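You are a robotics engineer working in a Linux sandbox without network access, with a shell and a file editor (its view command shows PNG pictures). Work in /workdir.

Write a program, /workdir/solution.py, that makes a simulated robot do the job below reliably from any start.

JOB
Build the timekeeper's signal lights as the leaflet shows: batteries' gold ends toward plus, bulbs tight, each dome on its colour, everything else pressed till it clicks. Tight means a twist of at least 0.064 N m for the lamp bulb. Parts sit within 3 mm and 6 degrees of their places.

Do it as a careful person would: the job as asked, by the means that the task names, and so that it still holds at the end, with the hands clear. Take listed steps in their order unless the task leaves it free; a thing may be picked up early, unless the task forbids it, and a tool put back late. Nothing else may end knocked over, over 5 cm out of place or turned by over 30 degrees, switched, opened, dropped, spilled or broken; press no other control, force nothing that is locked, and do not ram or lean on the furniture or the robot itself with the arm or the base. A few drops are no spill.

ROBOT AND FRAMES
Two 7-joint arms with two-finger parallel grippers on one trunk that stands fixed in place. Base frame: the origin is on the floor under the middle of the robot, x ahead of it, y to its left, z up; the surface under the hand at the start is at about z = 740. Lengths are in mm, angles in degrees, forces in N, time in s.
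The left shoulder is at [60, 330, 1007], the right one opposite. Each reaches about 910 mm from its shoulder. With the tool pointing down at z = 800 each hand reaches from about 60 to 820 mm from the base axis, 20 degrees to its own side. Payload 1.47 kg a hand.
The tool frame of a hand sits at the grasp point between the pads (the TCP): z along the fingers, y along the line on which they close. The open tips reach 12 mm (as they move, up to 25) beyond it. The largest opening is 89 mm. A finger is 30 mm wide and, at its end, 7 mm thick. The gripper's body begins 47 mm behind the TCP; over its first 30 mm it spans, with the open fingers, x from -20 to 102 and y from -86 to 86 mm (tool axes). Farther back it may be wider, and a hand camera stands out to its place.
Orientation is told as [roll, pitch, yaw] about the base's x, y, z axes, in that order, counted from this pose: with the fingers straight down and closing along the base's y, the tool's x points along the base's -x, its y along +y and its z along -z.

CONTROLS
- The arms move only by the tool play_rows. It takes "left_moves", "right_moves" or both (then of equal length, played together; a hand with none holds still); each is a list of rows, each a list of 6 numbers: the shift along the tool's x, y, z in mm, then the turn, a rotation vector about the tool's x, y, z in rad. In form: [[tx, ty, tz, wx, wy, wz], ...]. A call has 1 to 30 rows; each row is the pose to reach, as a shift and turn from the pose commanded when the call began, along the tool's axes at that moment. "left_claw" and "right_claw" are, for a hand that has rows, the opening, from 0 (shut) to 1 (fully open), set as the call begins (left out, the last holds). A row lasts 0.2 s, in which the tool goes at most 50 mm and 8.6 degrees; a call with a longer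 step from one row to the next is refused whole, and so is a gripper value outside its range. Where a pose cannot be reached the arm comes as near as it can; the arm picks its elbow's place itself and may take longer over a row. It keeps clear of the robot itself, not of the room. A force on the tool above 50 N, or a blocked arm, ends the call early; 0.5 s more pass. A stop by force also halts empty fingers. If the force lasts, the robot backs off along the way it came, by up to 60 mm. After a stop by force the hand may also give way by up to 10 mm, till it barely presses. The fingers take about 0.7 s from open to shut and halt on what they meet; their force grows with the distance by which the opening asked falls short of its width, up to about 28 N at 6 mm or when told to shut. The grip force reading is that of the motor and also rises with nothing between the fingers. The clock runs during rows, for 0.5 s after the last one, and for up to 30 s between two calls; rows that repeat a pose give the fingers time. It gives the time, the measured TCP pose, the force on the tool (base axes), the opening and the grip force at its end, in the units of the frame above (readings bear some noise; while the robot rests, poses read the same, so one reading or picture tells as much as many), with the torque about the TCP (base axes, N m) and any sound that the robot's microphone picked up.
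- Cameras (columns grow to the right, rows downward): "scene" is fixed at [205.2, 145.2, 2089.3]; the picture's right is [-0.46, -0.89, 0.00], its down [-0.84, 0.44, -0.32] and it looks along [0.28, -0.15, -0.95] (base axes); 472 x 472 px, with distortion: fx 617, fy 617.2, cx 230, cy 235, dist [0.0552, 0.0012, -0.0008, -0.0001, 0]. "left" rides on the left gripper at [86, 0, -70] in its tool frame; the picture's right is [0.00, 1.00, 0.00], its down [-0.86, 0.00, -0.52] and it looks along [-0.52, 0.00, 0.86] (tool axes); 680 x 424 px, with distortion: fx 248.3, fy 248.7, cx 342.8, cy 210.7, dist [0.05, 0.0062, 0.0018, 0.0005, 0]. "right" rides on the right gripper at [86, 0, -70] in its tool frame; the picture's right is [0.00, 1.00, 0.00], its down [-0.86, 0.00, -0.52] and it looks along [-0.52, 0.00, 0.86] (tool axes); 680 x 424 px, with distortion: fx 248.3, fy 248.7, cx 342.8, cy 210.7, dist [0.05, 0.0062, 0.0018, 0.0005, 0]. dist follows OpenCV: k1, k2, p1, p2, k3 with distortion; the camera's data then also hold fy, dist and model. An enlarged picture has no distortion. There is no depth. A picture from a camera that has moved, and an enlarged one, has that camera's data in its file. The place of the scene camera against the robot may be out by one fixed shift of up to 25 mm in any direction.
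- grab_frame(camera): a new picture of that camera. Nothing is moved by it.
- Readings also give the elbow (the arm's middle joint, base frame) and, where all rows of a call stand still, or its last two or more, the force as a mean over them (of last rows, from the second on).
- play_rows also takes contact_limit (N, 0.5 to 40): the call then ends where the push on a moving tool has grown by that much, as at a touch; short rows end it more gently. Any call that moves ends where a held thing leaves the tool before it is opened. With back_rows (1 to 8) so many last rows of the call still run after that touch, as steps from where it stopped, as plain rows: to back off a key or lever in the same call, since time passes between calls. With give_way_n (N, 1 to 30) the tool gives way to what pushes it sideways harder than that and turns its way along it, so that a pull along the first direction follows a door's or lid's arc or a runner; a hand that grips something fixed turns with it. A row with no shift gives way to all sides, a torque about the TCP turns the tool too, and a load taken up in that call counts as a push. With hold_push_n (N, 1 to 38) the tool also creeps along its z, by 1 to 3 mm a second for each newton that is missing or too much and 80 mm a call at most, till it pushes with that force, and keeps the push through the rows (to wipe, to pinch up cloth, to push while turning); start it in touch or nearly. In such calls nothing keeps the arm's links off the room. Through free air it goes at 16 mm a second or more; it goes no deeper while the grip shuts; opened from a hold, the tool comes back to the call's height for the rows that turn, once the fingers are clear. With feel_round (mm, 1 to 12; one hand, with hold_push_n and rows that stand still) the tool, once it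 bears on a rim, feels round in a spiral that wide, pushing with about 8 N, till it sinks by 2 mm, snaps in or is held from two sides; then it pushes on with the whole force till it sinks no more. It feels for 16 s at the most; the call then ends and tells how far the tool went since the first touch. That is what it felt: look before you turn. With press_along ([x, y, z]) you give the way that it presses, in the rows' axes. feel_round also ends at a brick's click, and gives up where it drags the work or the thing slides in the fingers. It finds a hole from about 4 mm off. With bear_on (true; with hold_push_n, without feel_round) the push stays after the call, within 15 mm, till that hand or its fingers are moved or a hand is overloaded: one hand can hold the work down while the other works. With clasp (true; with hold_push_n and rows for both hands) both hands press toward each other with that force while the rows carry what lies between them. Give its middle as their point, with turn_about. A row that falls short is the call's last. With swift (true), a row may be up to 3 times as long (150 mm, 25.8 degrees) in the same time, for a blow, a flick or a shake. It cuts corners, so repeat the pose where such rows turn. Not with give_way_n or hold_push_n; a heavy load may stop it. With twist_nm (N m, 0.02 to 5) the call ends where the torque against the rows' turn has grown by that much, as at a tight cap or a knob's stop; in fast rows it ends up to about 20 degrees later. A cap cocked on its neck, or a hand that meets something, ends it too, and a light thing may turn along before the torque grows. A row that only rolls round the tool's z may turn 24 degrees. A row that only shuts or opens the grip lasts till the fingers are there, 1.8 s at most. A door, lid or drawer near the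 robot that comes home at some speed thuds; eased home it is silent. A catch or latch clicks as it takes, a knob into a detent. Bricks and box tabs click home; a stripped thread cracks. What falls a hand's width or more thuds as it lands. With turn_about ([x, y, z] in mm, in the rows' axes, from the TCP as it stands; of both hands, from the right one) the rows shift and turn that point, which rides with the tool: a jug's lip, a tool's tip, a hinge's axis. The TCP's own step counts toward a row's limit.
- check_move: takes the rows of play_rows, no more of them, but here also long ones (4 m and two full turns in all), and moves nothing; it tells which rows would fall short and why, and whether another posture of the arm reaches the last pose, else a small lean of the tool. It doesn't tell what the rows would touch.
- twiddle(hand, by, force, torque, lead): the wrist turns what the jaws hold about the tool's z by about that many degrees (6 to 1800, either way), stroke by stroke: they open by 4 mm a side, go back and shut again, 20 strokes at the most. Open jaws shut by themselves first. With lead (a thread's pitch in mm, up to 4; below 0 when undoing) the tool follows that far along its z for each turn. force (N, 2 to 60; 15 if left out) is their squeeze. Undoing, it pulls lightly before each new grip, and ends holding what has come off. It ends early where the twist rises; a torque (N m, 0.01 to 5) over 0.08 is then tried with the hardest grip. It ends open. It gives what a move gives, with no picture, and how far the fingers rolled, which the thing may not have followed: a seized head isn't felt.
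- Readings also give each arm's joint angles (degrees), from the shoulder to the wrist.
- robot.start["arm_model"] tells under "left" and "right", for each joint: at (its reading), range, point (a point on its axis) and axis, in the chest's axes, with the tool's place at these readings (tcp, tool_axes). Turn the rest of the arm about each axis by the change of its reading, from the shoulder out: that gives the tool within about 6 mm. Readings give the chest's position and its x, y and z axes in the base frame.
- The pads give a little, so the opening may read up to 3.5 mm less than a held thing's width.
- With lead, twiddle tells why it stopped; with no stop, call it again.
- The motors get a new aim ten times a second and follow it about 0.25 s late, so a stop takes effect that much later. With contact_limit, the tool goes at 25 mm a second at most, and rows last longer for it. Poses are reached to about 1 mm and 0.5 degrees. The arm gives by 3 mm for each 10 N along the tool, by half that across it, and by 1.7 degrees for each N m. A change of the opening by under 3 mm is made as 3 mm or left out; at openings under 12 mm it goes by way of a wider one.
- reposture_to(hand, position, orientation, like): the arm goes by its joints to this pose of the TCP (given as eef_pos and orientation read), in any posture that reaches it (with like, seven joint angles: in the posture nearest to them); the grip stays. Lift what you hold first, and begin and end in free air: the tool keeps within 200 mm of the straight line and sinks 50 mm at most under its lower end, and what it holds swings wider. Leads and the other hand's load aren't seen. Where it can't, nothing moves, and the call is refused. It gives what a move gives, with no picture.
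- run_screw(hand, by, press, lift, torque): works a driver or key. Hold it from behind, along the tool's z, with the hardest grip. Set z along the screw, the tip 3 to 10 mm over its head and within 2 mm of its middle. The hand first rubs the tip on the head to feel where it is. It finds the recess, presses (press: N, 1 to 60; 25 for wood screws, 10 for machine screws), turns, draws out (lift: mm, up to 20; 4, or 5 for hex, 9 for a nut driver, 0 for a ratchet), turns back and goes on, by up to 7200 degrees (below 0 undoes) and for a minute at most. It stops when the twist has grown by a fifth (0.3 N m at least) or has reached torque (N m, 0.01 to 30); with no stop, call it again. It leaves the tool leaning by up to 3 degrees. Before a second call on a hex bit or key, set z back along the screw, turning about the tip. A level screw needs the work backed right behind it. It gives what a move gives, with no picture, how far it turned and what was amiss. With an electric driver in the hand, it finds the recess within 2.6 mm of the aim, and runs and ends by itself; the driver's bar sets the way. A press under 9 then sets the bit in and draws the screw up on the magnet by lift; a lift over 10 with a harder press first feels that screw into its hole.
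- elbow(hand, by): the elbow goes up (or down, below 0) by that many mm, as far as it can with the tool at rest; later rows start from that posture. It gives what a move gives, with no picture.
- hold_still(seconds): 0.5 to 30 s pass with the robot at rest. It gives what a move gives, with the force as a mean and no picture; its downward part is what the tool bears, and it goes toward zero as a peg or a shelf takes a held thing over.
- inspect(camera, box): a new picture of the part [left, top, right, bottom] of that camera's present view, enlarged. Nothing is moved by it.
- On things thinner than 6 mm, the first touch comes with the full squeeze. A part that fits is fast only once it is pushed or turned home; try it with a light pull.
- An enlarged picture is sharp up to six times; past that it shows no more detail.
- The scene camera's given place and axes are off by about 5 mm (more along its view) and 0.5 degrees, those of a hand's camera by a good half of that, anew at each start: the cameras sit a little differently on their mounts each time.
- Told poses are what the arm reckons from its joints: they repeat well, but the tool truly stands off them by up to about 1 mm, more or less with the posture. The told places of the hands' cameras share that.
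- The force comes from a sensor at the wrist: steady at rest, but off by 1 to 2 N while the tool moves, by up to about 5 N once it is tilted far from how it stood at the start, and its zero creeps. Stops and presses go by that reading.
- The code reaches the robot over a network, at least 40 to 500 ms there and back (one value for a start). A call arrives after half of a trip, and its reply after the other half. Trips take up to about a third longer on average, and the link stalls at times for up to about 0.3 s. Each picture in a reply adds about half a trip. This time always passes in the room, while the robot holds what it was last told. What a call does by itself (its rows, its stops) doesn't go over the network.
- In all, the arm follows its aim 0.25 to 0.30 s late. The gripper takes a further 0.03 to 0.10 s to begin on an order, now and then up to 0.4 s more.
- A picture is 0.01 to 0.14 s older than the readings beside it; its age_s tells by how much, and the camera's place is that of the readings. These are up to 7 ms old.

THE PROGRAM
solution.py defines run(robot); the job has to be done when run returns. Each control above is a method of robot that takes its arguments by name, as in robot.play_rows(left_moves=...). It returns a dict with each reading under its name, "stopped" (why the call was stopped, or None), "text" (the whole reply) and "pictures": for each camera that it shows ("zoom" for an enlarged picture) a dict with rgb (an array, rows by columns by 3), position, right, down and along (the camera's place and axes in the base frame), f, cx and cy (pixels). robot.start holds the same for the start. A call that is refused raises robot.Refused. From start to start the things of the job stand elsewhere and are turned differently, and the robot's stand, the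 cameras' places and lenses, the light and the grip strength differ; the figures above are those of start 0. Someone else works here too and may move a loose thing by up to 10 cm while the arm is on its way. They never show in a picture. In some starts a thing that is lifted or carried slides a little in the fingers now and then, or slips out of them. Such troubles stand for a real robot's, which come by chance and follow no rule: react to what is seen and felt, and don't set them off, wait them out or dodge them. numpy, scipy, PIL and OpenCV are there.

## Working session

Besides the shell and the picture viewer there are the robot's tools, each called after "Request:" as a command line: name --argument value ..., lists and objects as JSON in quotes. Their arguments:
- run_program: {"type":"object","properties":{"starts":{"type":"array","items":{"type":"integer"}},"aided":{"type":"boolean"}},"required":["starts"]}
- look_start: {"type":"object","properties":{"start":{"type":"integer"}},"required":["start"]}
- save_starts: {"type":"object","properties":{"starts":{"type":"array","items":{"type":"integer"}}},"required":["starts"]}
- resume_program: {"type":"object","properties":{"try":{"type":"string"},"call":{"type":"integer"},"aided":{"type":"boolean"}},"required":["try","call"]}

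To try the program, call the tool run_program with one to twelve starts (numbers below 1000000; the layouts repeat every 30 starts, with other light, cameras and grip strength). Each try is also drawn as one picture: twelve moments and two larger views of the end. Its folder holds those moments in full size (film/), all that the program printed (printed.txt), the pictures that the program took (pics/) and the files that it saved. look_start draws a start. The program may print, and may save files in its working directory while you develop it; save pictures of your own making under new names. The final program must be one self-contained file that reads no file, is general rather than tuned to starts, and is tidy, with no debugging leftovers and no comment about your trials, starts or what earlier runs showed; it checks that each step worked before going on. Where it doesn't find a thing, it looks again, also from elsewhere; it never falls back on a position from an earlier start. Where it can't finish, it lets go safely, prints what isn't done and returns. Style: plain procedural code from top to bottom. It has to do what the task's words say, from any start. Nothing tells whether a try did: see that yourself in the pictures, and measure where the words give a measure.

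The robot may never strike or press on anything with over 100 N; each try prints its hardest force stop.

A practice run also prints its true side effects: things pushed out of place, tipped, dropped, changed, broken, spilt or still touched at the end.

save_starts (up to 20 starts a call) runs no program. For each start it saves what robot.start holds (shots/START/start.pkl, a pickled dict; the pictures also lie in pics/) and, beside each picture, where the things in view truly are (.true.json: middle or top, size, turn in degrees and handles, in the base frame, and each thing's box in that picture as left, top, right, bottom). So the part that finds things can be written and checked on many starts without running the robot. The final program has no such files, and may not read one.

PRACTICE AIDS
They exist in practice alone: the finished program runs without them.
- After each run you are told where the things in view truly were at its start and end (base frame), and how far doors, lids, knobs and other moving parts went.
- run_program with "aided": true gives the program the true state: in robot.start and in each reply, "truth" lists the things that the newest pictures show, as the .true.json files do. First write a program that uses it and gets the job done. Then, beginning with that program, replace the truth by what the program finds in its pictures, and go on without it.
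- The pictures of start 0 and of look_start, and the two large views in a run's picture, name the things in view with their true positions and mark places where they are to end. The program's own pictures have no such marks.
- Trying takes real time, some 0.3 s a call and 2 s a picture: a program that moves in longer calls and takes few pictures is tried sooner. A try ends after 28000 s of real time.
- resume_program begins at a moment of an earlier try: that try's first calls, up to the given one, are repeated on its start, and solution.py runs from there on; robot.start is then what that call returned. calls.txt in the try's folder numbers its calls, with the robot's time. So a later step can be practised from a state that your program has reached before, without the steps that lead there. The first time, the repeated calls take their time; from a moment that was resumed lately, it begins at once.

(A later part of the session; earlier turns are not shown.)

View /workdir/runs/044_start2037/film.png

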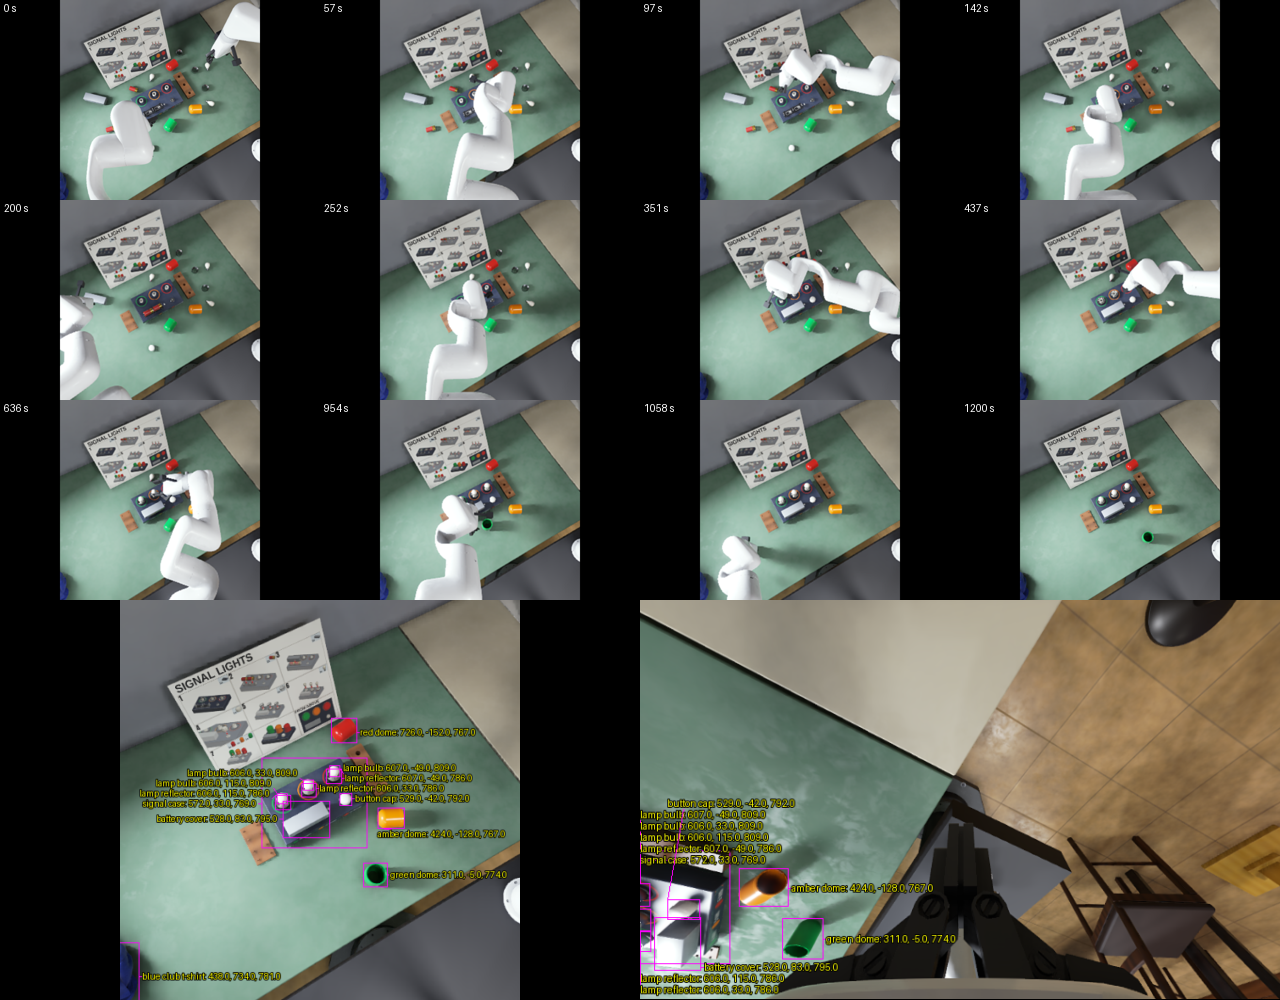

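```bash
cd /workdir; sed -n 520,1000p solution.py
```

```text
    if not np.isfinite(costs[which][best]):
        raise Setback("no place to look from")
    travel(hands[which], poses[best])
    return hands[which]


def begin(robot):
    link.update(robot=robot, lens=robot.start["pictures"], working=None, goal=None)
    reading.update({name: value for name, value in robot.start.items() if name.startswith(HANDS)})
    for hand in HANDS:
        read_arm(hand, robot.start)
        aim[hand] = tool_pose(hand)
        mount[hand], balance[hand] = np.zeros(6), np.ones(3, np.float32)


# ---------------------------------------------------------------- colours and outlines

TABLE_GREEN = (0.795, 1.0, 0.88)
MIRRORED_EDGE = 0.15    # what an edge of any colour counts for on a part that looks like its background


def ramp(values, low, high):
    return np.clip((values - low) / (high - low), 0, 1)


def balance_colours(views):
    """Finds each camera's colour cast from the green of the table."""
    for hand in HANDS:
        pixels = np.vstack([view["rgb"][::4, ::4].reshape(-1, 3) for view in views if view["hand"] == hand]) + 1.0
        ratios = pixels / pixels[:, 1:2]
        greens = ratios[ratios[:, 0] * ratios[:, 2] < 0.87]
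        if len(greens) > len(ratios) / 5:
            gains = TABLE_GREEN / np.median(greens, 0)
            balance[hand] = np.float32(gains / gains.prod() ** (1 / 3))


def likeness(view, colour):
    """Per pixel, from 0 to 1, how much it looks like that colour."""
    if "tones" not in view:
        gains = balance[view["hand"]]
        rgb = cv2.GaussianBlur(np.minimum(view["rgb"] * gains, 255 * gains.min()), (0, 0), 0.8)
        r, g, b = np.log(rgb + 12).transpose(2, 0, 1)
        view["tones"] = dict(redness=r - g, blueness=b - g, light=(r + g + b) / 3)
    tones = view["tones"]
    if colour not in tones:
        red, blue, light = tones["redness"], tones["blueness"], tones["light"]
        rules = {
            "green": lambda: ramp(-red, 0.36, 0.56),
            "red": lambda: ramp(red, 0.12, 0.35) * ramp(red + 1.2 * blue, 0.08, 0.28),
            "amber": lambda: ramp(-red - blue, 0.12, 0.3) * ramp(red, -0.12, 0) * ramp(-blue, 0.2, 0.36),
            "red and gold": lambda: np.maximum(likeness(view, "red"), likeness(view, "amber")),
            "grey": lambda: ramp(red + blue, -0.26, -0.1) * ramp(-np.abs(red - blue), -0.3, -0.16),
            "white": lambda: likeness(view, "grey") * ramp(light, 4.2, 4.9),
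            "metal": lambda: ramp(red + blue, -0.34, -0.06) * ramp(red - blue, -0.3, -0.1),
            "blue": lambda: ramp(blue - red, 0.2, 0.3) * ramp(blue, 0.04, 0.12),
            "wood": lambda: ramp(red, 0.08, 0.16) * ramp(-blue, 0.04, 0.12) * ramp(-np.abs(red + blue), -0.26, -0.18),
            "table": lambda: ramp(-red - blue, 0.12, 0.2) * ramp(-np.abs(red + 0.24), -0.22, -0.15),
            "shade": lambda: ramp(-light, -5.6, -3.6),
            "none": lambda: 0 * light,
            "ring": lambda: ramp(np.maximum(red, 0) - blue, -0.1, 0.3),
        }
        tones[colour] = rules[colour]()
    return tones[colour]


def sample(image, pixels):
    """The image's values at these pixels, and zero outside it."""
    pixels = np.asarray(pixels, np.float32)
    grid = pixels.reshape(len(pixels), -1, 2)
    values = cv2.remap(image, grid, None, cv2.INTER_LINEAR, borderMode=cv2.BORDER_CONSTANT, borderValue=0)
    return values.reshape(pixels.shape[:-1] + image.shape[2:])


def silhouette(view, pose, pieces):
    mask = np.zeros(view["rgb"].shape[:2], np.float32)
    for piece in pieces:
        corners = np.clip(project(view, place(pose, piece)), -5000, 5000)
        cv2.fillConvexPoly(mask, cv2.convexHull(np.round(corners).astype(np.int32)), 1)
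    return mask


def unhidden(view):
    """1 where the picture shows the room, 0 where it shows the fingers or ends."""
    if "unhidden" not in view:
        mask = 1 - silhouette(view, view["tool"], hand_pieces(view["opening"])[:4])
        view["unhidden"] = cv2.erode(mask, np.ones((7, 7)), borderType=cv2.BORDER_CONSTANT, borderValue=0)
    return view["unhidden"]


def outline(view, pose, pieces, count=90):
    """Points of a body (in its own frame) that make up its outline, with their outward normals in the picture."""
    hulls, found = [], []
    for piece in pieces:
        pixels = project(view, place(pose, piece))
        order = cv2.convexHull(pixels.astype(np.float32), returnPoints=False)[:, 0]
        sides = pixels[np.roll(order, -1)] - pixels[order]
        hulls.append((piece[order], pixels[order], unit(sides[:, ::-1] * [1, -1]), np.linalg.norm(sides, axis=1)))
    spacing = sum(hull[3].sum() for hull in hulls) / count
    for hull in hulls:
        corners, _, normals, lengths = hull
        run = np.r_[0, np.cumsum(lengths)]
        at = np.arange(spacing / 2, run[-1], spacing)
        side = np.searchsorted(run, at) - 1
        share = ((at - run[side]) / lengths[side])[:, None]
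        points = corners[side] * (1 - share) + corners[(side + 1) % len(corners)] * share
        pixels, free = project(view, place(pose, points)), np.ones(len(at), bool)
        for other in hulls:
            if other is not hull:
                free &= np.sum((pixels[:, None] - other[1]) * other[2], 2).max(1) > 1
        found.append((points[free], normals[side][free]))
    return [np.vstack(x) for x in zip(*found)]


def find_edges(view, pose, pieces, colour, reach, any_edge=0.04, count=90):
    """Looks across a body's outline, that many mm each way, for the edge where its colour ends.

    An edge at which that colour does not end counts by the share any_edge.
    Gives the outline's points that can be seen, their normals, the pixels of the edges,
    the edges' weights from 0 to 1, and the picture's mm per pixel.
    """
    points, normals = outline(view, pose, pieces, count)
    pixels = project(view, place(pose, points))
    scale = (place(pose, points.mean(0)) - view["pose"][0]) @ view["pose"][1][:, 2] / view["f"]
    seen = sample(unhidden(view), pixels) > 0.99
    points, normals, pixels = points[seen], normals[seen], pixels[seen]
    if not len(points) or scale <= 0:
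        return points[:0], normals[:0], pixels[:0], np.zeros(0), 1.0
    wing = max(4, int(2.4 / scale))
    last = max(3, int(2 * reach / scale))
    offsets = np.arange(-last - wing, last + wing + 1) / 2
    lines = pixels[:, None] + offsets[:, None] * normals[:, None]
    if "smooth" not in view:
        view["smooth"] = cv2.GaussianBlur(view["rgb"].astype(np.float32), (0, 0), 0.8)
    rgb, like = sample(view["smooth"], lines), sample(likeness(view, colour), lines)
    at = np.arange(wing, wing + 2 * last + 1)
    sums = np.cumsum(like, 1)
    step = (sums[:, at - 1] - sums[:, at - wing] - sums[:, at + wing] + sums[:, at + 1]) / (wing - 1)
    sharp = np.linalg.norm(rgb[:, at + 2] - rgb[:, at - 2], axis=2)
    strength = (np.clip(step, 0, 1) + any_edge) * sharp * sample(unhidden(view), lines[:, at + wing])
    best = np.argmax(np.sqrt(strength) * (1 - 0.4 * (offsets[at] * 2 / last) ** 2), 1)
    near = (np.abs(at - wing - best[:, None]) <= 3) * strength ** 2 + 1e-9
    shift = (near * offsets[at]).sum(1) / near.sum(1)
    weights = ramp(strength[np.arange(len(best)), best], 0.6, 4)
    return points, normals, pixels + normals * shift[:, None], weights, scale


def nudged(pose, change, axes):
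    """A pose shifted along and turned about these axes, by three lengths and three angles."""
    return pose[0] + axes @ change[:3], Rotation.from_rotvec(axes @ np.radians(change[3:])).as_matrix() @ pose[1]


def fit_outline(views, pose, pieces, colour, freedom, reaches=(6, 4, 2.5, 1.5, 1.2), axes=np.eye(3), any_edge=0.04):
    """Moves a body, by about its freedom in six ways, till its outline lies on the edges in the pictures.

    Gives its pose, the share of the visible outline that lies on edges, and the share that is visible.
    """
    change, freedom = np.zeros(6), np.array(freedom, float)
    for reach in reaches:
        now = nudged(pose, change, axes)
        rows, misses, weights = [], [], []
        for view in views:
            points, normals, edges, weight, scale = find_edges(view, now, pieces, colour, reach, any_edge)
            along = [np.sum((edges - project(view, place(nudged(pose, change + step, axes), points))) * normals, 1)
                     for step in np.vstack([np.zeros(6), np.eye(6) * 0.1])]
            misses.append(along[0] * scale)
            rows.append((along[0] - along[1:]).T * scale * 10)
            weights.append(weight)
        J, miss, weight = np.vstack(rows), np.concatenate(misses), np.concatenate(weights)
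        if len(miss) < 8:
            return pose, 0.0, 0.0
        step = np.zeros(6)
        for _ in range(4):
            trust = 2 * weight / (1 + ((miss - J @ step) / (reach * 0.3)) ** 2) ** 2
            step = np.linalg.solve(J.T @ (J * trust[:, None]) + np.diag(freedom ** -2),
                                   J.T @ (trust * miss) - change * freedom ** -2)
        change += step
    on_edge = weight * ramp(-np.abs(miss - J @ step), -0.6 - scale * 0.8, -0.3 - scale * 0.4)
    whole = sum(len(outline(view, now, pieces)[0]) for view in views)
    return nudged(pose, change, axes), on_edge.mean(), len(miss) / whole


def facing(view, pose):
    """From 1, where a body's top faces the camera, to -1, where its underside does."""
    return unit(view["pose"][0] - pose[0]) @ pose[1][:, 2]


def outlines_of(kind, view, pose):
    """A part shows by its whole body or, where its walls take on the table's colour, by one face."""
    body, toward = KINDS[kind]["body"], unit(view["pose"][0] - pose[0]) @ pose[1]
    axis = np.abs(pose[1][2]).argmax() if kind == "cover" else 2
    if kind not in ("cover", "reflector") or abs(toward[axis]) < 0.4:
        return [body]
    face = [body[0][body[0][:, axis] * np.sign(toward[axis]) > KINDS[kind]["half"][axis] - 0.5]]
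    return [face] if kind == "reflector" and abs(toward[2] * pose[1][2, 2]) > 0.7 else [body, face]


def fit_part(views, part, pose, freedom, **options):
    """Fits a part by whichever of its outlines shows best."""
    if not part["seat"] and (part["kind"] == "reflector" or is_on_case(part)):
        options.setdefault("any_edge", MIRRORED_EDGE)
    return max((fit_outline(views, pose, pieces, part["colour"], freedom, **options)
                for pieces in outlines_of(part["kind"], views[-1], pose)), key=lambda fit: fit[1])


# ---------------------------------------------------------------- finding the case

RINGS = [lathe((DECK, 31.7)) + [x, y, 0] for x, y in SOCKETS.values()]
CHART = np.stack(np.meshgrid(np.arange(150.0, 1050, 2), np.arange(-700.0, 700, 2), indexing="ij"), -1)


def charted(view, image, height):
    """A picture's values on a level plane over the table, in cells of 2 mm."""
    pixels = project(view, np.dstack([CHART, np.full(CHART.shape[:2], height)]))
    return sample(image * unhidden(view), pixels)


def ring_kernel(inner, outer):
    radius = np.hypot(*np.mgrid[-40:41:2, -40:41:2])
    band = ((radius >= inner) & (radius <= outer)).astype(np.float32)
    return band / band.sum()


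def find_case(views):
    """The case's rough pose, from where its three coloured rings line up; None if they do nowhere."""
    kernel = ring_kernel(27.5, 32) - ring_kernel(13, 24) * 0.7 - ring_kernel(35, 39) * 0.7
    scores = {colour: np.max([cv2.filter2D(charted(view, likeness(view, colour), DECK), -1, kernel)
                              for view in views], 0) for colour in SOCKETS}
    best = 0.6, None
    for yaw in range(0, 360, 2):
        axes, total = turn(UP, yaw), 0
        for colour, (x, y) in SOCKETS.items():
            shift = np.round(axes[:2, :2] @ [x, y] / 2).astype(int)
            total = total + np.roll(scores[colour], -shift, (0, 1))
        if total.max() > best[0]:
            best = total.max(), (np.r_[CHART[np.unravel_index(total.argmax(), total.shape)], 0], axes)
    return best[1]


def fit_case(views, pose, reaches=(4, 2.5, 1.5, 1.2)):
    return fit_outline(views, pose, RINGS, "ring", (20, 20, 0.01, 0.001, 0.001, 5), reaches)


def calibrate(views):
    """Corrects the places of the hands' cameras so that all these views agree on the rings."""
    sightings = []
    for view in views:
        pose = fit_outline([view], world["case"], RINGS, "ring", (20, 20, 5, 0.001, 0.001, 5), (9, 6, 4, 2.5, 1.5))[0]
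        sightings.append((view,) + find_edges(view, pose, RINGS, "ring", 1.2, count=150))

    def unpack(x):
        return nudged(world["case"], np.r_[x[:2], 0, 0, 0, x[2]], np.eye(3)), dict(zip(HANDS, x[4:16].reshape(2, 6)))

    def misses(x):
        case, mounts = unpack(x)
        rows = [x[4:16] / np.tile([3, 3, 3, 0.35, 0.35, 0.35], 2), x[3:4] / 0.3, x[16:] / 0.3]
        for (view, points, normals, edges, weights, scale), slack in zip(sightings, x[16:].reshape(-1, 3)):
            pixels = project(corrected(view, mounts[view["hand"]]), place(case, points) + slack)
            miss = np.sum((edges - pixels) * normals, 1) * scale - x[3]
            rows.append(weights * np.arctan(miss / 1.5) * 4)
        return np.concatenate(rows)

    fit = least_squares(misses, np.zeros(16 + 3 * len(views)), loss="soft_l1", f_scale=2)
    world["case"], mounts = unpack(fit.x)
    mount.update(mounts)
    return fit


# ---------------------------------------------------------------- finding the parts

ON_TABLE = (20, 20, 0.3, 0.3, 0.3, 20)
PROPPED = (20, 20, 4, 6, 6, 20)


def resting(spot, heading, rest):
    """The pose of a part that rests with its top leaning toward a heading."""
    return np.r_[spot[:2], TABLE + rest[2]], turn(UP, heading) @ turn([0, 1, 0], rest[0]) @ turn(UP, rest[1])


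def headings_of(kind, rest, step):
    """The headings that make a difference to a resting part."""
    return range(0, 360 if rest[0] % 180 else 180 if kind == "cover" else 1, step)


def is_over_case(spot, margin=0.0):
    return bool((np.abs(place(invert(world["case"]), spot)[:2]) < np.array([130, 78]) + margin).all())


def end_for_end(pose):
    return pose[0], pose[1] @ turn([1, 0, 0], 180)


def near_rim(view, pose):
    """A reflector's rim on the camera's side; that of its underside is a little narrower."""
    return [lathe((8, 20.5) if facing(view, pose) > 0 else (-8, 19.5))]


def fit_rim(view, pose):
    return fit_outline([view], pose, near_rim(view, pose), "metal", ON_TABLE, (2.5, 1.5, 1.2))


def hollow_shows(view, kind, pose):
    """The share of the hollow's edge that the picture shows where it would be with that pose."""
    colour, any_edge = ("none", 0.09) if kind == "reflector" else ("shade", 0.0)
    _, on_edge, seen = fit_outline([view], pose, [KINDS[kind]["hollow"]], colour, (0.6,) * 6, (1.3, 1.1),
                                   any_edge=any_edge)
    return on_edge if seen > 0.6 else np.nan


def is_reversed(view, kind, pose):
    """Whether the picture shows that a part's ends are the other way round."""
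    toward = facing(view, pose)
    if kind == "battery":
        golden = likeness(view, "amber") - likeness(view, "red")
        top, bottom = (sample(golden, project(view, place(pose, lathe((end * 17, 9), (end * 20, 9))))).mean()
                       for end in (1, -1))
        return top * (toward > -0.8) < bottom * (toward < 0.8)
    if kind == "reflector" and abs(toward) > 0.975:
        return fit_rim(view, end_for_end(pose))[1] > fit_rim(view, pose)[1] + 0.2
    if "hollow" not in KINDS[kind] or abs(toward) < 0.35:
        return False
    return hollow_shows(view, kind, end_for_end(pose)) > 0.42 if toward > 0 else hollow_shows(view, kind, pose) < 0.22


def blobs_of(view, colour):
    """The patches of that colour, with their glints and holes filled, whole and parted at their necks.

    Gives for each its mask, and a mask of where the picture can speak against a part that makes the patch.
    """
    pale, per_mm = colour in ("white", "grey"), view["f"] / (view["pose"][0][2] - TABLE)
    mask = likeness(view, colour) > (0.8 if pale else 0.5)
    if colour == "white":
        mask |= (likeness(view, "grey") > 0.35) & (likeness(view, "table") < 0.2)     # white in the shade
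    mask = (mask * unhidden(view)).astype(np.uint8)
    glint = int((3 if pale else 6) * per_mm) | 1
    mask = cv2.morphologyEx(mask, cv2.MORPH_OPEN, np.ones((3, 3)))
    mask = cv2.morphologyEx(mask, cv2.MORPH_CLOSE, cv2.getStructuringElement(cv2.MORPH_ELLIPSE, (glint, glint)))
    for contour in cv2.findContours(mask, cv2.RETR_EXTERNAL, cv2.CHAIN_APPROX_SIMPLE)[0]:
        if cv2.contourArea(contour) < 150:
            continue
        blob = cv2.drawContours(np.zeros_like(mask), [contour], -1, 1, -1)
        yield blob.astype(np.float32), unhidden(view)
        depth = cv2.distanceTransform(blob, cv2.DIST_L2, 5) / per_mm
        owners = max((cv2.distanceTransformWithLabels((depth < neck).astype(np.uint8), cv2.DIST_L2, 5)[1]
                      for neck in (10, 12.5, 15, 18)), key=np.max)
        for owner in range(1, owners.max() + 1) if owners.max() > 1 else ():
            yield (blob * (owners == owner)).astype(np.float32), unhidden(view) * (blob * (owners != owner) == 0)


def overlap(shape, blob):
    common = float(np.vdot(shape, blob))
    return common / (shape.sum() + blob.sum() - common)


def middle_of(mask):
    moments = cv2.moments(mask)
    return np.array([moments["m10"], moments["m01"]]) / max(moments["m00"], 1)


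def body_points(kind, pose):
    return place(pose, np.vstack(KINDS[kind]["body"]))


def is_beside_something(kind, pose, margin=4):
    """Whether a part is so near to something else that it may be propped up by it."""
    others = [other for other in obstacles() if np.linalg.norm(other[0] - pose[0]) > 20]
    return distance_to(pose[0][None], others, 0)[0] < max(KINDS[kind]["half"]) + margin


def explain_blob(view, blob, telling, kind, colour):
    """The resting part that best accounts for a patch: its score and its pose."""
    def scored(pose, pieces, freedom):
        pose, on_edge, seen = fit_outline([view], pose, pieces, colour, freedom)
        return on_edge * overlap(silhouette(view, pose, pieces) * telling, blob) * ramp(seen, 0.4, 0.9), pose, pieces

    best, middle = (0.0, None, None), middle_of(blob)
    for rest in KINDS[kind]["rests"] + KINDS[kind].get("propped", []):
        rough = resting(on_level(view, middle, TABLE + rest[2]), 0, rest)
        if rest not in KINDS[kind]["rests"] and not is_beside_something(kind, rough, 20):
            continue
        for pieces in outlines_of(kind, view, rough):
            spot = on_level(view, middle, place(rough, np.vstack(pieces).mean(0))[2])
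            if not 0.4 < silhouette(view, resting(spot, 0, rest), pieces).sum() / blob.sum() < 2.2:
                continue
            guesses = []
            for heading in headings_of(kind, rest, 12):
                p, R = resting(spot, heading, rest)
                p += spot - on_level(view, middle_of(silhouette(view, (p, R), pieces) * telling), spot[2])
                guesses.append((overlap(silhouette(view, (p, R), pieces) * telling, blob), heading, (p, R)))
            for share, _, pose in sorted(guesses, reverse=True)[:3]:
                if share > 0.5:
                    score, *fit = scored(pose, pieces, ON_TABLE)
                    score *= 1 if rest is KINDS[kind]["rests"][0] else 0.9
                    best = max(best, (score, *fit), key=lambda fit: fit[0])
    score, pose, pieces = best
    if 0.1 < score < 0.6 and is_beside_something(kind, pose):
        better, propped, _ = scored(pose, pieces, PROPPED)
        if better > score + 0.15 and body_points(kind, propped)[:, 2].min() > TABLE - 3:
            score, pose = better - 0.15, propped
    return score, end_for_end(pose) if score >= 0.3 and is_reversed(view, kind, pose) else pose


def find_reflectors(view):
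    """Reflectors mirror the table, so they are found by their round rims. Gives scores and poses."""
    likeness(view, "metal")
    tones, height = view["tones"], TABLE + 16
    field, usable = 0, cv2.erode(charted(view, 1.0, height), np.ones((3, 3))) > 0.99
    for tone, enough in ((tones["light"], 0.05), (tones["redness"] + tones["blueness"], 0.03)):
        slope = np.gradient(charted(view, cv2.GaussianBlur(tone, (0, 0), view["f"] / 500), height))
        slope = slope[0] + 1j * slope[1]
        field = field + slope ** 2 / (np.abs(slope) ** 2 + enough ** 2) * usable / 2
    across, along = np.mgrid[-40:41:2, -40:41:2]
    kernel = ring_kernel(19, 22) * np.exp(2j * np.arctan2(along, across))
    score = cv2.filter2D(field.real, -1, kernel.real) + cv2.filter2D(field.imag, -1, kernel.imag)
    found = []
    for cell in np.argwhere((score == cv2.dilate(score, np.ones((15, 15)))) & (score > 0.14)):
        upright = resting(CHART[tuple(cell)], 0, (0, 0, 8))
        pose, on_edge, seen = max(fit_rim(view, upright), fit_rim(view, end_for_end(upright)),
                                  key=lambda fit: fit[1] - 0.2 * (fit[0][1][2, 2] < 0))
        floor = project(view, pose[0] + lathe((-8, 2), (-8, 5), (-8, 8)))
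        wall = project(view, pose[0] + lathe((2, 15), (5, 17)))
        painted = sum(sample(likeness(view, colour), pixels).mean()
                      for colour, pixels in (("red and gold", floor), ("wood", floor), ("green", wall), ("blue", wall)))
        found.append((on_edge * seen * ramp(-painted, -0.6, -0.2) * ramp(score[tuple(cell)], 0, 0.3), pose))
    return [fit for fit in found if fit[0] > 0.48]


def tipped_guesses(view, field, middle):
    """For every lean of a reflector: how well its edges can match a field of edges near a pixel, and its pose then."""
    body = KINDS["reflector"]["body"]
    per_mm = view["f"] / (view["pose"][0][2] - TABLE - 20)
    shifts = lattice(range(-12, 13), range(-12, 13), [0])[:, :2] * per_mm
    for tilt in (10, 25, 38, 51, 64, 77, 90):
        rest = tilt, 0, 20.5 * math.sin(math.radians(tilt)) + 8 * math.cos(math.radians(tilt))
        for heading in range(0, 360, 15 if tilt > 30 else 45):
            pose = resting(on_level(view, middle, TABLE + rest[2]), heading, rest)
            outlines = [outline(view, pose, pieces, 32) for pieces in (body, near_rim(view, pose))]
            points, normals = map(np.vstack, zip(*outlines))
            doubled = (normals @ [1, 1j]) ** 2
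            seen = sample(field, project(view, place(pose, points)) + shifts[:, None])
            match = seen[..., 0] @ doubled.real + seen[..., 1] @ doubled.imag
            yield match.max() / len(points), (on_level(view, middle + shifts[match.argmax()], pose[0][2]), pose[1])


def find_tipped_reflectors(view, flat_ones):
    """Reflectors that lean or stand on their rims, found near grey patches by their edges. Gives scores and poses."""
    body, found = KINDS["reflector"]["body"], []
    down, across = np.gradient(cv2.GaussianBlur(view["rgb"].astype(np.float32), (0, 0), 1), axis=(0, 1))
    field = np.dstack([(across ** 2 - down ** 2).sum(2), (2 * across * down).sum(2)])
    field /= (across ** 2 + down ** 2).sum(2, keepdims=True) + 9
    field = cv2.GaussianBlur(field, (0, 0), 0.6 * view["f"] / (view["pose"][0][2] - TABLE))
    for blob, _ in blobs_of(view, "grey"):
        spot = on_level(view, middle_of(blob), TABLE + 16)
        if (any(score > 0.85 and np.linalg.norm(pose[0] - spot) < 25 for score, pose in flat_ones)
                or not 0.2 < blob.sum() / max(silhouette(view, (spot, np.eye(3)), body).sum(), 1) < 1.2):
            continue
        fits = []
        for _, pose in sorted(tipped_guesses(view, field, middle_of(blob)), key=lambda guess: -guess[0])[:5]:
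            pose, on_edge, seen = fit_outline([view], pose, body, "metal", (4, 4, 2, 3, 3, 5), (3, 2, 1.5, 1.2),
                                              any_edge=MIRRORED_EDGE)
            _, on_rim, _ = fit_outline([view], pose, near_rim(view, pose), "none", (0.5,) * 6, (1.3,), any_edge=0.2)
            within = np.vdot(silhouette(view, pose, body), blob) / blob.sum()
            fits.append((on_edge * on_rim * ramp(within, 0.7, 0.95) * ramp(seen, 0.4, 0.9), pose))
        score, pose = max(fits, key=lambda fit: fit[0])
        if abs(pose[1][2, 2]) < 0.95:
            found.append((score, end_for_end(pose) if is_reversed(view, "reflector", pose) else pose))
    return found


def sight(view, sorts, tipped_too=True):
    """The parts of these kinds and colours that a picture shows resting on the table, each with a score."""
    found = []
    for kind, colour in sorts:
        if kind == "reflector":
            fits = find_reflectors(view)
            fits += find_tipped_reflectors(view, fits) if tipped_too else []
        else:
            fits = [explain_blob(view, *blob, kind, colour) for blob in blobs_of(view, colour)]
        for score, pose in fits:
            if score < 0.3 or is_over_case(pose[0]):
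                continue
            shape = silhouette(view, pose, KINDS[kind]["body"])
```

```bash
cd /workdir; sed -n 1000,1440p solution.py
```

```text
            shape = silhouette(view, pose, KINDS[kind]["body"])
            band = (cv2.dilate(shape, np.ones((15, 15))) - cv2.dilate(shape, np.ones((5, 5)))) * unhidden(view)
            ground = np.vdot(band, likeness(view, "table") + likeness(view, "wood")) / band.sum()
            if ground > 0.25:
                found.append(dict(kind=kind, colour=colour, pose=pose, score=score))
    return sorted(found, key=lambda part: -part["score"])


def agreed(sightings):
    """Merges sightings from several pictures, the best supported first, one for each place."""
    for part in sightings:
        part["support"] = sum(other["score"] ** 2 for other in sightings
                              if (other["kind"], other["colour"]) == (part["kind"], part["colour"])
                              and np.linalg.norm(other["pose"][0] - part["pose"][0]) < 9)
    merged = []
    for part in sorted(sightings, key=lambda part: -part["support"] - part["score"]):
        if all(np.linalg.norm((other["pose"][0] - part["pose"][0])[:2]) > 24 for other in merged):
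            merged.append(part)
    return merged


def patches(mask, close, clear):
    """Outlines in mm of the patches of a chart, with gaps and specks of these sizes taken out."""
    mask = cv2.morphologyEx(mask.astype(np.uint8), cv2.MORPH_CLOSE, np.ones((close // 2 | 1,) * 2))
    mask = cv2.morphologyEx(mask, cv2.MORPH_OPEN, np.ones((clear // 2 | 1,) * 2))
    return [CHART[contour[:, 0, 1], contour[:, 0, 0]].astype(np.float32)
            for contour in cv2.findContours(mask, cv2.RETR_EXTERNAL, cv2.CHAIN_APPROX_NONE)[0]]


def find_obstacles(views):
    """Charts the bare table and notes what else stands on it: wooden holders and cloth."""
    def share(colour, height):
        return (sum(charted(view, likeness(view, colour), height) for view in views)
                / np.maximum(sum(charted(view, 1.0, height) for view in views), 0.5))

    def standing(patch, height):
        middle, size, angle = cv2.minAreaRect(patch)
        return block((np.r_[middle, TABLE + height / 2], turn(UP, angle)), np.r_[np.add(size, 4), height] / 2)

    world["bare"] = np.max([charted(view, likeness(view, "table"), TABLE) for view in views], 0) > 0.6
    world["blocks"] = []
    for patch in patches(share("wood", TABLE + 12) > 0.4, 16, 20):
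        length = max(cv2.minAreaRect(patch)[1])
        if length < 220:
            world["blocks"].append(standing(patch, 20 if length > 145 else 10))
    for patch in patches(share("blue", TABLE + 20) > 0.4, 16, 50):
        if not is_over_case(np.r_[patch.mean(0), 0], 30) and abs(patch[:, 1].mean()) > 450:
            world["blocks"].append(standing(patch, 70))


def find_leaflet(views):
    """The leaflet leans on its stand behind the work, where a wide stretch of the table is hidden."""
    seen = np.max([charted(view, 1.0, TABLE) for view in views], 0)
    hidden = (seen > 0.9) & ~world["bare"] & (np.abs(CHART[..., 1]) < 540) & (CHART[..., 0] > 600)
    known = case_blocks() + [piece for part in world["parts"] for piece in part_blocks(part)] + world["blocks"]
    hidden &= distance_to(np.dstack([CHART, np.full(hidden.shape, TABLE + 15)]), known) > 10
    sheets = [patch for patch in patches(hidden, 10, 30) if np.ptp(patch[:, 1]) > 200]
    if sheets:
        hull = cv2.convexHull(max(sheets, key=cv2.contourArea))
        corners = cv2.approxPolyDP(hull, 7, True)[:, 0]
        ends = np.stack([corners, np.roll(corners, -1, 0)], 1)
        start, end = ends[np.argmax(ends[:, 0, 1] - ends[:, 1, 1])]
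        axes = turn(UP, heading_of(end - start) + 90) @ turn([0, 1, 0], 35)
        middle = np.r_[(start + end) / 2, TABLE] + axes @ [90, 0, 162]
        world["leaflet"] = [block((middle, axes), (94, np.linalg.norm(end - start) / 2 + 6, 166))]


# ---------------------------------------------------------------- finding a part that fell on the case

KNOWN_EDGE = 0.3    # what an edge counts for that is hidden or belongs to something else
LEAST_MATCH = {"battery": 0.58, "cover": 0.54, "cap": 0.7, "reflector": 0.74, "bulb": 0.54, "dome": 0.5}


def is_on_case(part):
    return is_over_case(part["pose"][0], 60) and body_points(part["kind"], part["pose"])[:, 2].min() > TABLE + 12


def per_mm_on_deck(view):
    return view["f"] / (view["pose"][0][2] - DECK)


def accounted_for(view):
    """1 where a picture shows the fingers or an edge of the case's fittings or of a seated part, else 0."""
    fittings = (((DECK + 2, 10), (DECK + 20, 10)), ((DECK + 5, 22.5),), ((DECK, 27.5),), ((DECK, 31.7),))
    known = [(world["case"], [lathe(*profile) + [x, y, 0]]) for x, y in SOCKETS.values() for profile in fittings]
    known += [(part["pose"], body) for part in world["parts"] if part["seat"] for body in telling_edges(part["kind"])]
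    mask, width = 1 - unhidden(view), np.ones((int(2 * per_mm_on_deck(view)) | 1,) * 2)
    for pose, body in known:
        mask = np.maximum(mask, cv2.morphologyEx(silhouette(view, pose, body), cv2.MORPH_GRADIENT, width))
    return mask


def edge_maps(view, colour, reach):
    """For sixteen directions in a picture: how clearly a thing of that colour ends that way, within that many mm."""
    down, across = np.gradient(cv2.GaussianBlur(view["rgb"].astype(np.float32), (0, 0), 0.8), axis=(0, 1))
    like_down, like_across = np.gradient(cv2.GaussianBlur(likeness(view, colour), (0, 0), 2))
    spread, known, maps = int(2 * reach * per_mm_on_deck(view)) | 1, accounted_for(view), []
    for x, y, _ in turn(UP, np.arange(16) * 22.5)[:, :, 0].tolist():
        sharp = np.linalg.norm(across * x + down * y, axis=2) - 2 * np.linalg.norm(down * x - across * y, axis=2)
        ends = ramp(-(like_across * x + like_down * y), 0, 0.2) + (0.7 if colour == "metal" else 0.4)
        edges = np.where(known, KNOWN_EDGE, np.minimum(ends, 1) * ramp(sharp, 0.5, 5))
        maps.append(cv2.GaussianBlur(cv2.dilate(edges, np.ones((spread, spread))), (0, 0), spread / 5))
    return np.array(maps)


def all_leans(kind):
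    """Axes for every way in which a part may lie, as far as its outline tells them apart."""
    if kind == "cover":
        return [turn(UP, heading) @ turn([0, 1, 0], pitch) @ turn([1, 0, 0], roll)
                for heading in range(0, 180, 6) for pitch in (-20, -10, 0, 10, 20) for roll in np.arange(8) * 22.5]
    return [turn(UP, heading) @ turn([0, 1, 0], tilt) for tilt in range(0, 181 if kind in ("bulb", "dome") else 91, 15)
            for heading in np.linspace(0, 360, 1 + int(23 * math.sin(math.radians(tilt))), endpoint=False)]


def likely_spots(views, kind, colour):
    """The places over the case that best have that colour in all the pictures, in groups of near ones."""
    least, most = min(KINDS[kind]["half"]), max(KINDS[kind]["half"])
    grid = lattice(range(-148, 149, 4), range(-96, 97, 4), np.arange(least - 2, 36 + min(most, 2 * least), 4) + DECK)
    spots, likely = place(world["case"], grid), 1
    for view in views:
        like = likeness(view, "metal" if colour == "white" else colour) * unhidden(view) + (1 - unhidden(view)) / 2
        like = cv2.GaussianBlur(like, (0, 0), 0.5 * least * per_mm_on_deck(view))
        likely *= 0.1 + sample(like, project(view, spots).reshape(75, -1, 2)).ravel()
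    for part in world["parts"]:
        if part["seat"] and (kind != "dome" or part["kind"] == "cover"):
            likely *= distance_to(spots, part_blocks(part)) > least - 6
    best = np.argsort(-likely)[:min(np.count_nonzero(likely), 4000 if kind == "cover" else 40000)]
    cells = (grid[best, :2] + [150, 100]) // 40 @ [10, 1]
    return [spots[best[cells == cell]] for cell in np.unique(cells)]


def telling_edges(kind):
    """The bodies whose outlines give a part away."""
    return [KINDS[kind]["body"]] + [[lathe((8, 20.2))]] * (kind == "reflector")


def edge_match(views, maps, kind, spots, R):
    """How well the outlines of a part with these axes match the maps of edges at each of some near places."""
    middle, match = spots.mean(0), 0
    for view, edges in zip(views, maps):
        points, normals = map(np.vstack, zip(*(outline(view, (middle, R), body, 32) for body in telling_edges(kind))))
        depths = (np.vstack([middle, spots]) - view["pose"][0]) @ view["pose"][1][:, 2]
        offsets = project(view, place((middle, R), points)) - project(view, middle)
        pixels = np.round(project(view, spots)[:, None] + offsets * (depths[0] / depths[1:])[:, None, None])
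        columns, rows = np.clip(pixels.astype(int), 0, np.array(edges.shape[:0:-1]) - 1).transpose(2, 0, 1)
        match = match + edges[np.round(np.angle(normals @ [1, 1j]) * 8 / np.pi).astype(int), rows, columns].mean(1)
    return match / len(views) * (spots[:, 2] + body_points(kind, (0 * middle, R))[:, 2].min() > DECK - 5)


def find_fallen(views, kind, colour):
    """Tries every pose for a part that lies anyhow on the case. Gives the best match and its pose."""
    wide, narrow = ([edge_maps(view, colour, reach) for view in views] for reach in (2.5, 1.1))
    rough, tried, found = [], [], []
    for spots, R in itertools.product(likely_spots(views, kind, colour), all_leans(kind)):
        match = edge_match(views, wide, kind, spots, R)
        rough.append((match.max(), (spots[match.argmax()], R)))
    for _, pose in sorted(rough, key=lambda fit: -fit[0]):
        if len(tried) < 40 and sum(np.linalg.norm(other - pose[0]) < 9 for other in tried) < 6:
            tried.append(pose[0])
            pose = fit_outline(views, pose, telling_edges(kind)[-1], colour, (4, 4, 4, 7, 7, 7),
                               (4, 3, 2, 1.5, 1.2), any_edge=0.1)[0]
            found.append((edge_match(views, narrow, kind, pose[0][None], pose[1])[0], pose))
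    match, pose = max(found, key=lambda fit: fit[0])
    clearest = (min if kind == "battery" else max)(views, key=lambda view: abs(facing(view, pose)))
    return match, end_for_end(pose) if is_reversed(clearest, kind, pose) else pose


# ---------------------------------------------------------------- planning grips

PITCHED = np.array([tilted(0, pitch) for pitch in range(-165, 181, 15)])
RELAY_COST = 45
HOVER = {"battery": 32, "cover": 42, "cap": 26, "reflector": 32, "bulb": 32, "dome": 70}    # clear over the seat
PINCH_SHIFTS = {"cover": (0, -15, 15, -30, 30, -45, 45), "dome": (0, -12, -24), "battery": (0, -14, 14)}


def width_of(part):
    return part.get("pinched") or 2 * KINDS[part["kind"]]["half"][1]


def grip_openings(part):
    """The opening on the part, and the one at which the fingers come and go."""
    return width_of(part), width_of(part) + 14


def rolls_of(part):
    """The turns about its own axis that leave a part looking the same."""
    return np.arange(0, 360, 180 if part["kind"] == "cover" else 15)


def ways_to_lay(part):
    """The ways of resting that are steady enough for putting a part down."""
    rests = KINDS[part["kind"]]["rests"]
    return rests[:1] if part["kind"] in ("battery", "bulb") else [rest for rest in rests if not rest[1]]


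def way_off(R):
    """For tool axes: the steepest way up that does not sweep the open fingers across what lies between them."""
    return unit(UP - R[..., 1] * R[..., 2:, 1])


def backed_off(pose, distance):
    return pose[0] + way_off(pose[1]) * distance, pose[1]


def room_for_hand(p, R, openings, blocks):
    """For rows of tool poses: the clearance beyond the least that the pads and the rest of the hand need."""
    spare = np.inf
    for opening in openings:
        pieces = hand_pieces(opening)
        spare = np.minimum(spare, clearance(p, R, np.vstack(pieces[:2]), blocks) - 2)
        spare = np.minimum(spare, clearance(p, R, np.vstack(pieces[2:]), blocks) - 7)
    return spare


def room_on_way(p, R, openings, blocks):
    """The same all along the way to and from these poses."""
    spare = room_for_hand(p, R, openings, blocks)
    for height in (25, 50):
        rows = spare >= 0
        on_way = room_for_hand(*backed_off((p[rows], R[rows]), height), [max(openings) + 6], blocks)
        spare[rows] = np.minimum(spare[rows], on_way + 3)
    return spare


def pose_costs(hand, p, R, spare, above=60):
    """What speaks against each tool pose: tight room, and a strained arm there or that far above."""
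    costs = np.where(spare >= 0, np.maximum(6 - spare, 0) * 2, np.inf)
    for height in (0, above):
        rows = np.isfinite(costs)
        if rows.any():
            costs[rows] += inverse(hand, *backed_off((p[rows], R[rows]), height))[1] / 2
    return costs


def grip_options(part, pose, lean_cost, above=60):
    """Tries every grip on a part that has this pose.

    A grip is a pitch of the tool against the part and a seat of the pads on it; a roll about the part's axis is free.
    Gives for each hand the least cost of each grip, and the tool's places and axes that have it.
    """
    kind = KINDS[part["kind"]]
    seats = [(over, shift, 3 * rank + abs(shift) * 0.7) for rank, over in enumerate(kind["over"])
             for shift in ((0, -7, 7) if rank else (0,))]
    offsets = np.array([[shift, 0, tip_length(width_of(part)) - over] for over, shift, _ in seats])
    R = np.repeat((pose[1] @ turn(UP, rolls_of(part)) @ PITCHED[:, None])[:, None], len(seats), 1)
    p = place(pose, [0, 0, kind["grip"]]) - (R @ offsets[:, None, :, None])[..., 0]
    lean, bank = angle_between(R[..., 2], -UP), np.abs(angle_between(R[..., 1], UP) - 90)
    plain = lean * lean_cost + bank * 0.8 + np.array(seats)[:, 2:]
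    rows = (lean < 66) & (bank < 33)
    spare = room_on_way(p[rows], R[rows], grip_openings(part), obstacles(part))
    options = {}
    for hand in HANDS:
        costs = np.full(rows.shape, np.inf)
        costs[rows] = plain[rows] + pose_costs(hand, p[rows], R[rows], spare, above)
        best = (*np.indices(rows.shape[:2]), costs.argmin(2))
        options[hand] = costs[best].ravel(), p[best].reshape(-1, 3), R[best].reshape(-1, 3, 3)
    return options


def best_transfer(takes, gives):
    """The cheapest hand and grip for two sets of options: the cost, the hand, and the tool's two poses."""
    plans = []
    for hand in gives:
        (take, *start), (give, *end) = takes[hand], gives[hand]
        grip = np.argmin(take + give)
        plans.append(dict(cost=take[grip] + give[grip], hand=hand, take=(start[0][grip], start[1][grip]),
                          give=(end[0][grip], end[1][grip])))
    return min(plans, key=lambda plan: plan["cost"])


def strains(spots):
    """For each hand, how far these places lie outside its easy reach."""
    return [np.maximum(np.abs(np.linalg.norm((spots - arm[hand]["points"][0])[..., :2], axis=-1) - 500) - 110, 0)
            for hand in HANDS]


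def free_spots(part):
    """Bare places for putting a part down, within easy reach of both hands or of one."""
    bare = cv2.distanceTransform(world["bare"].astype(np.uint8), cv2.DIST_L2, 5)[::5, ::5] * 2
    spots = np.dstack([CHART[::5, ::5], np.full(bare.shape, TABLE + 15)])
    room = np.minimum(bare, distance_to(spots, obstacles(part), 0)) - max(KINDS[part["kind"]]["half"])
    strain = strains(spots)
    chosen = []
    for cost in (strain[0] + strain[1], strain[0], strain[1]):
        cost = cost * 0.3 + np.maximum(75 - room, 0) + 0.02 * np.linalg.norm(spots - part["pose"][0], axis=2)
        cost[room < 12] = np.inf
        for spot in chosen:
            cost[np.linalg.norm(spots - spot, axis=2) < 100] = np.inf
        if np.isfinite(cost.min()):
            chosen.append(spots[np.unravel_index(cost.argmin(), cost.shape)])
    return chosen


def plan_relay(part, takes, gives):
    """Plans to lay a part down where and how it can best be taken to its seat."""
    best = dict(cost=np.inf)
    for spot, rest in itertools.product(free_spots(part), ways_to_lay(part)):
        for heading in headings_of(part["kind"], rest, 45):
            pose = resting(spot, heading, rest)
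            there = grip_options(part, pose, 0.3)
            plan = best_transfer(takes, there)
            plan["cost"] += RELAY_COST + min(best_transfer(there, gives)["cost"], 400 + rest[0])
            if plan["cost"] < best["cost"]:
                best = dict(plan, goal=pose, to_seat=False)
    return best


def plan_transfer(part, seat, relays=None):
    """Plans a part's way to its seat, or failing that to a better place on the table."""
    takes, gives = grip_options(part, part["pose"], 0.3), grip_options(part, seat, 0.5, HOVER[part["kind"]] + 30)
    plan = dict(best_transfer(takes, gives), goal=seat, to_seat=True)
    if distance_to(body_points(part["kind"], part["pose"]), obstacles(part), 0).min() < -3.5:
        plan["cost"] += 4 * RELAY_COST      # It must be propped up in a way that the picture did not tell.
    if relays is not None and plan["cost"] > (RELAY_COST + 45) * (1 + relays):
        plan = min(plan, plan_relay(part, takes, gives), key=lambda plan: plan["cost"])
    return plan


def plan_from_above(point, beyond, openings, part, most_lean, headings=range(0, 360, 15)):
    """A hand and a tool pose, as upright as the reach allows, with a point on a part that far beyond the TCP."""
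    plans = []
    for hand in HANDS:
        outward = unit((point - arm[hand]["points"][0]) * [1, 1, 0])
        trials = list(itertools.product(np.linspace(0, most_lean, 6), headings))
        R = np.array([turn(np.cross(outward, UP), lean) @ tilted(heading, 0) for lean, heading in trials])
        p = point - R[:, :, 2] * beyond
        costs = pose_costs(hand, p, R, room_on_way(p, R, openings, obstacles(part)))
        costs[np.isinf(inverse(hand, p + UP * 50, R)[1])] = np.inf
        costs += np.array(trials)[:, 0] * 40 / most_lean + 8 * (hand != link["working"])
        costs += 0.03 * angle_between(R[:, :, 0], aim[hand][1][:, 0])
        plans.append((costs.min(), hand, (p[costs.argmin()], R[costs.argmin()])))
    cost, hand, pose = min(plans, key=lambda plan: plan[:2])
    if not np.isfinite(cost):
        raise Setback("no hand can reach the %s from above" % part["kind"])
    return hand, pose


def pinches(part):
    """Ways to pinch a part however it lies, across or along it: a place for the tips, their heading and a width."""
    kind, body = part["kind"], body_points(part["kind"], part["pose"])
    length = part["pose"][1][:, 0 if kind == "cover" else 2]
    overs = (6, 2.5, -10) if kind == "cover" else (6, 2.5)
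    for over, shift, side in itertools.product(overs, PINCH_SHIFTS.get(kind, [0]), (0, 90)):
        heading = heading_of(length) + side
        across = tilted(heading, 0)[:, 1]
        reach = body @ across
        ends = np.array([body[reach < reach.min() + 6].mean(0), body[reach > reach.max() - 6].mean(0)])
        if np.ptp(reach) < 72 and angle_between(ends[1] - ends[0], across) < 30 and not (side and shift):
            yield np.r_[ends.mean(0)[:2], ends[:, 2].min() - over] + length * shift, heading, np.ptp(reach)


def seat_pose(kind, spot):
    """Where a part sits in the end; a battery has its gold end toward the plus signs."""
    return compose(world["case"], (np.array(spot, float), turn([0, 1, 0], 90 if kind == "battery" else 0)))


# ---------------------------------------------------------------- keeping track of things

ATTEMPTS = 10
SURVEYS = ((0, 230), (45, 340), (-55, 120), (-20, 460))    # how far ahead and aside the cameras go


def set_case(pose):
    world["case"] = np.r_[pose[0][:2], 0], turn(UP, heading_of(pose[1][:, 0]))
    for part in world["parts"]:
        if part["seat"]:
            part["pose"] = seat_pose(part["kind"], part["seat"])


def loose_parts(kind, colour):
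    return [part for part in world["parts"] if (part["kind"], part["colour"]) == (kind, colour) and not part["seat"]]


def open_steps():
    return [step for step in STEPS if all(part["seat"] != step[2] for part in world["parts"])]


def chart_table(views):
    """Notes the loose parts and the obstacles that these pictures show."""
    world["parts"] = [part for part in world["parts"] if part["seat"]]
    missing = [step[:2] for step in open_steps()]
    for tipped_too in (False, True):
        for part in agreed([part for view in views for part in sight(view, dict.fromkeys(missing), tipped_too)]):
            taken = [other["pose"][0] for other in world["parts"]] + world["mirages"] * int(part["score"] < 0.55)
            apart = all(np.linalg.norm(spot - part["pose"][0]) > 22 for spot in taken)
            if (part["kind"], part["colour"]) in missing and apart:
                missing.remove((part["kind"], part["colour"]))
                world["parts"].append(dict(part, seat=None))
    find_obstacles(views)


def survey(ahead, aside):
    """Pictures of the whole table from above."""
    views, axes = [], tilted(0, 16)
    for hand, side in (("right", -1), ("left", 1)):
        for x in (420, 590, 760):
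            travel(hand, (np.array([x + ahead, aside * side, 1160]) - axes @ CAMERA_AT, axes))
            views.append(enlarged(hand, [124, 0, 560, 272]))
    return views


def ring_views(hand):
    """Pictures of the rings with the hand turned three ways."""
    rings = place(world["case"], [[x, y, DECK] for x, y in SOCKETS.values()])
    outward, views = unit((rings[1] - arm[hand]["points"][0]) * [1, 1, 0]), []
    for side, distance, slants in ((-80, 190, (-12, 0)), (0, 260, (0, 12, 24)), (80, 190, (-12, 0))):
        headings = heading_of(outward) + side + np.array([-20, 0, 20])
        for nearer in (0, 60, 120):
            try:
                go_to_view(rings[1] - outward * nearer, [hand], distance, headings, slants)
            except Setback:
                continue
            views.append(picture_of(hand, rings, 40))
            break
    return views


def get_bearings():
    """Finds the case, calibrates the cameras on it and charts the table."""
    for hand in HANDS[::-1]:
        park(hand)
    views, surveys = [], iter(SURVEYS)
    for ahead, aside in surveys:
        views += survey(ahead, aside)
        balance_colours(views)
        world["case"] = find_case(views)
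        if world["case"]:
            break
    else:
        raise Setback("the case is nowhere to be seen")
    chart_table(views)
    find_leaflet(views)
    calibrate(ring_views("left") + ring_views("right"))
    views = [corrected(view, mount[view["hand"]]) for view in views]
    chart_table(views)
    for ahead, aside in surveys:
        if sum(part["score"] > 0.5 for part in world["parts"]) < len(STEPS):
            views += survey(ahead, aside)
            chart_table(views)
    find_leaflet(views)
```

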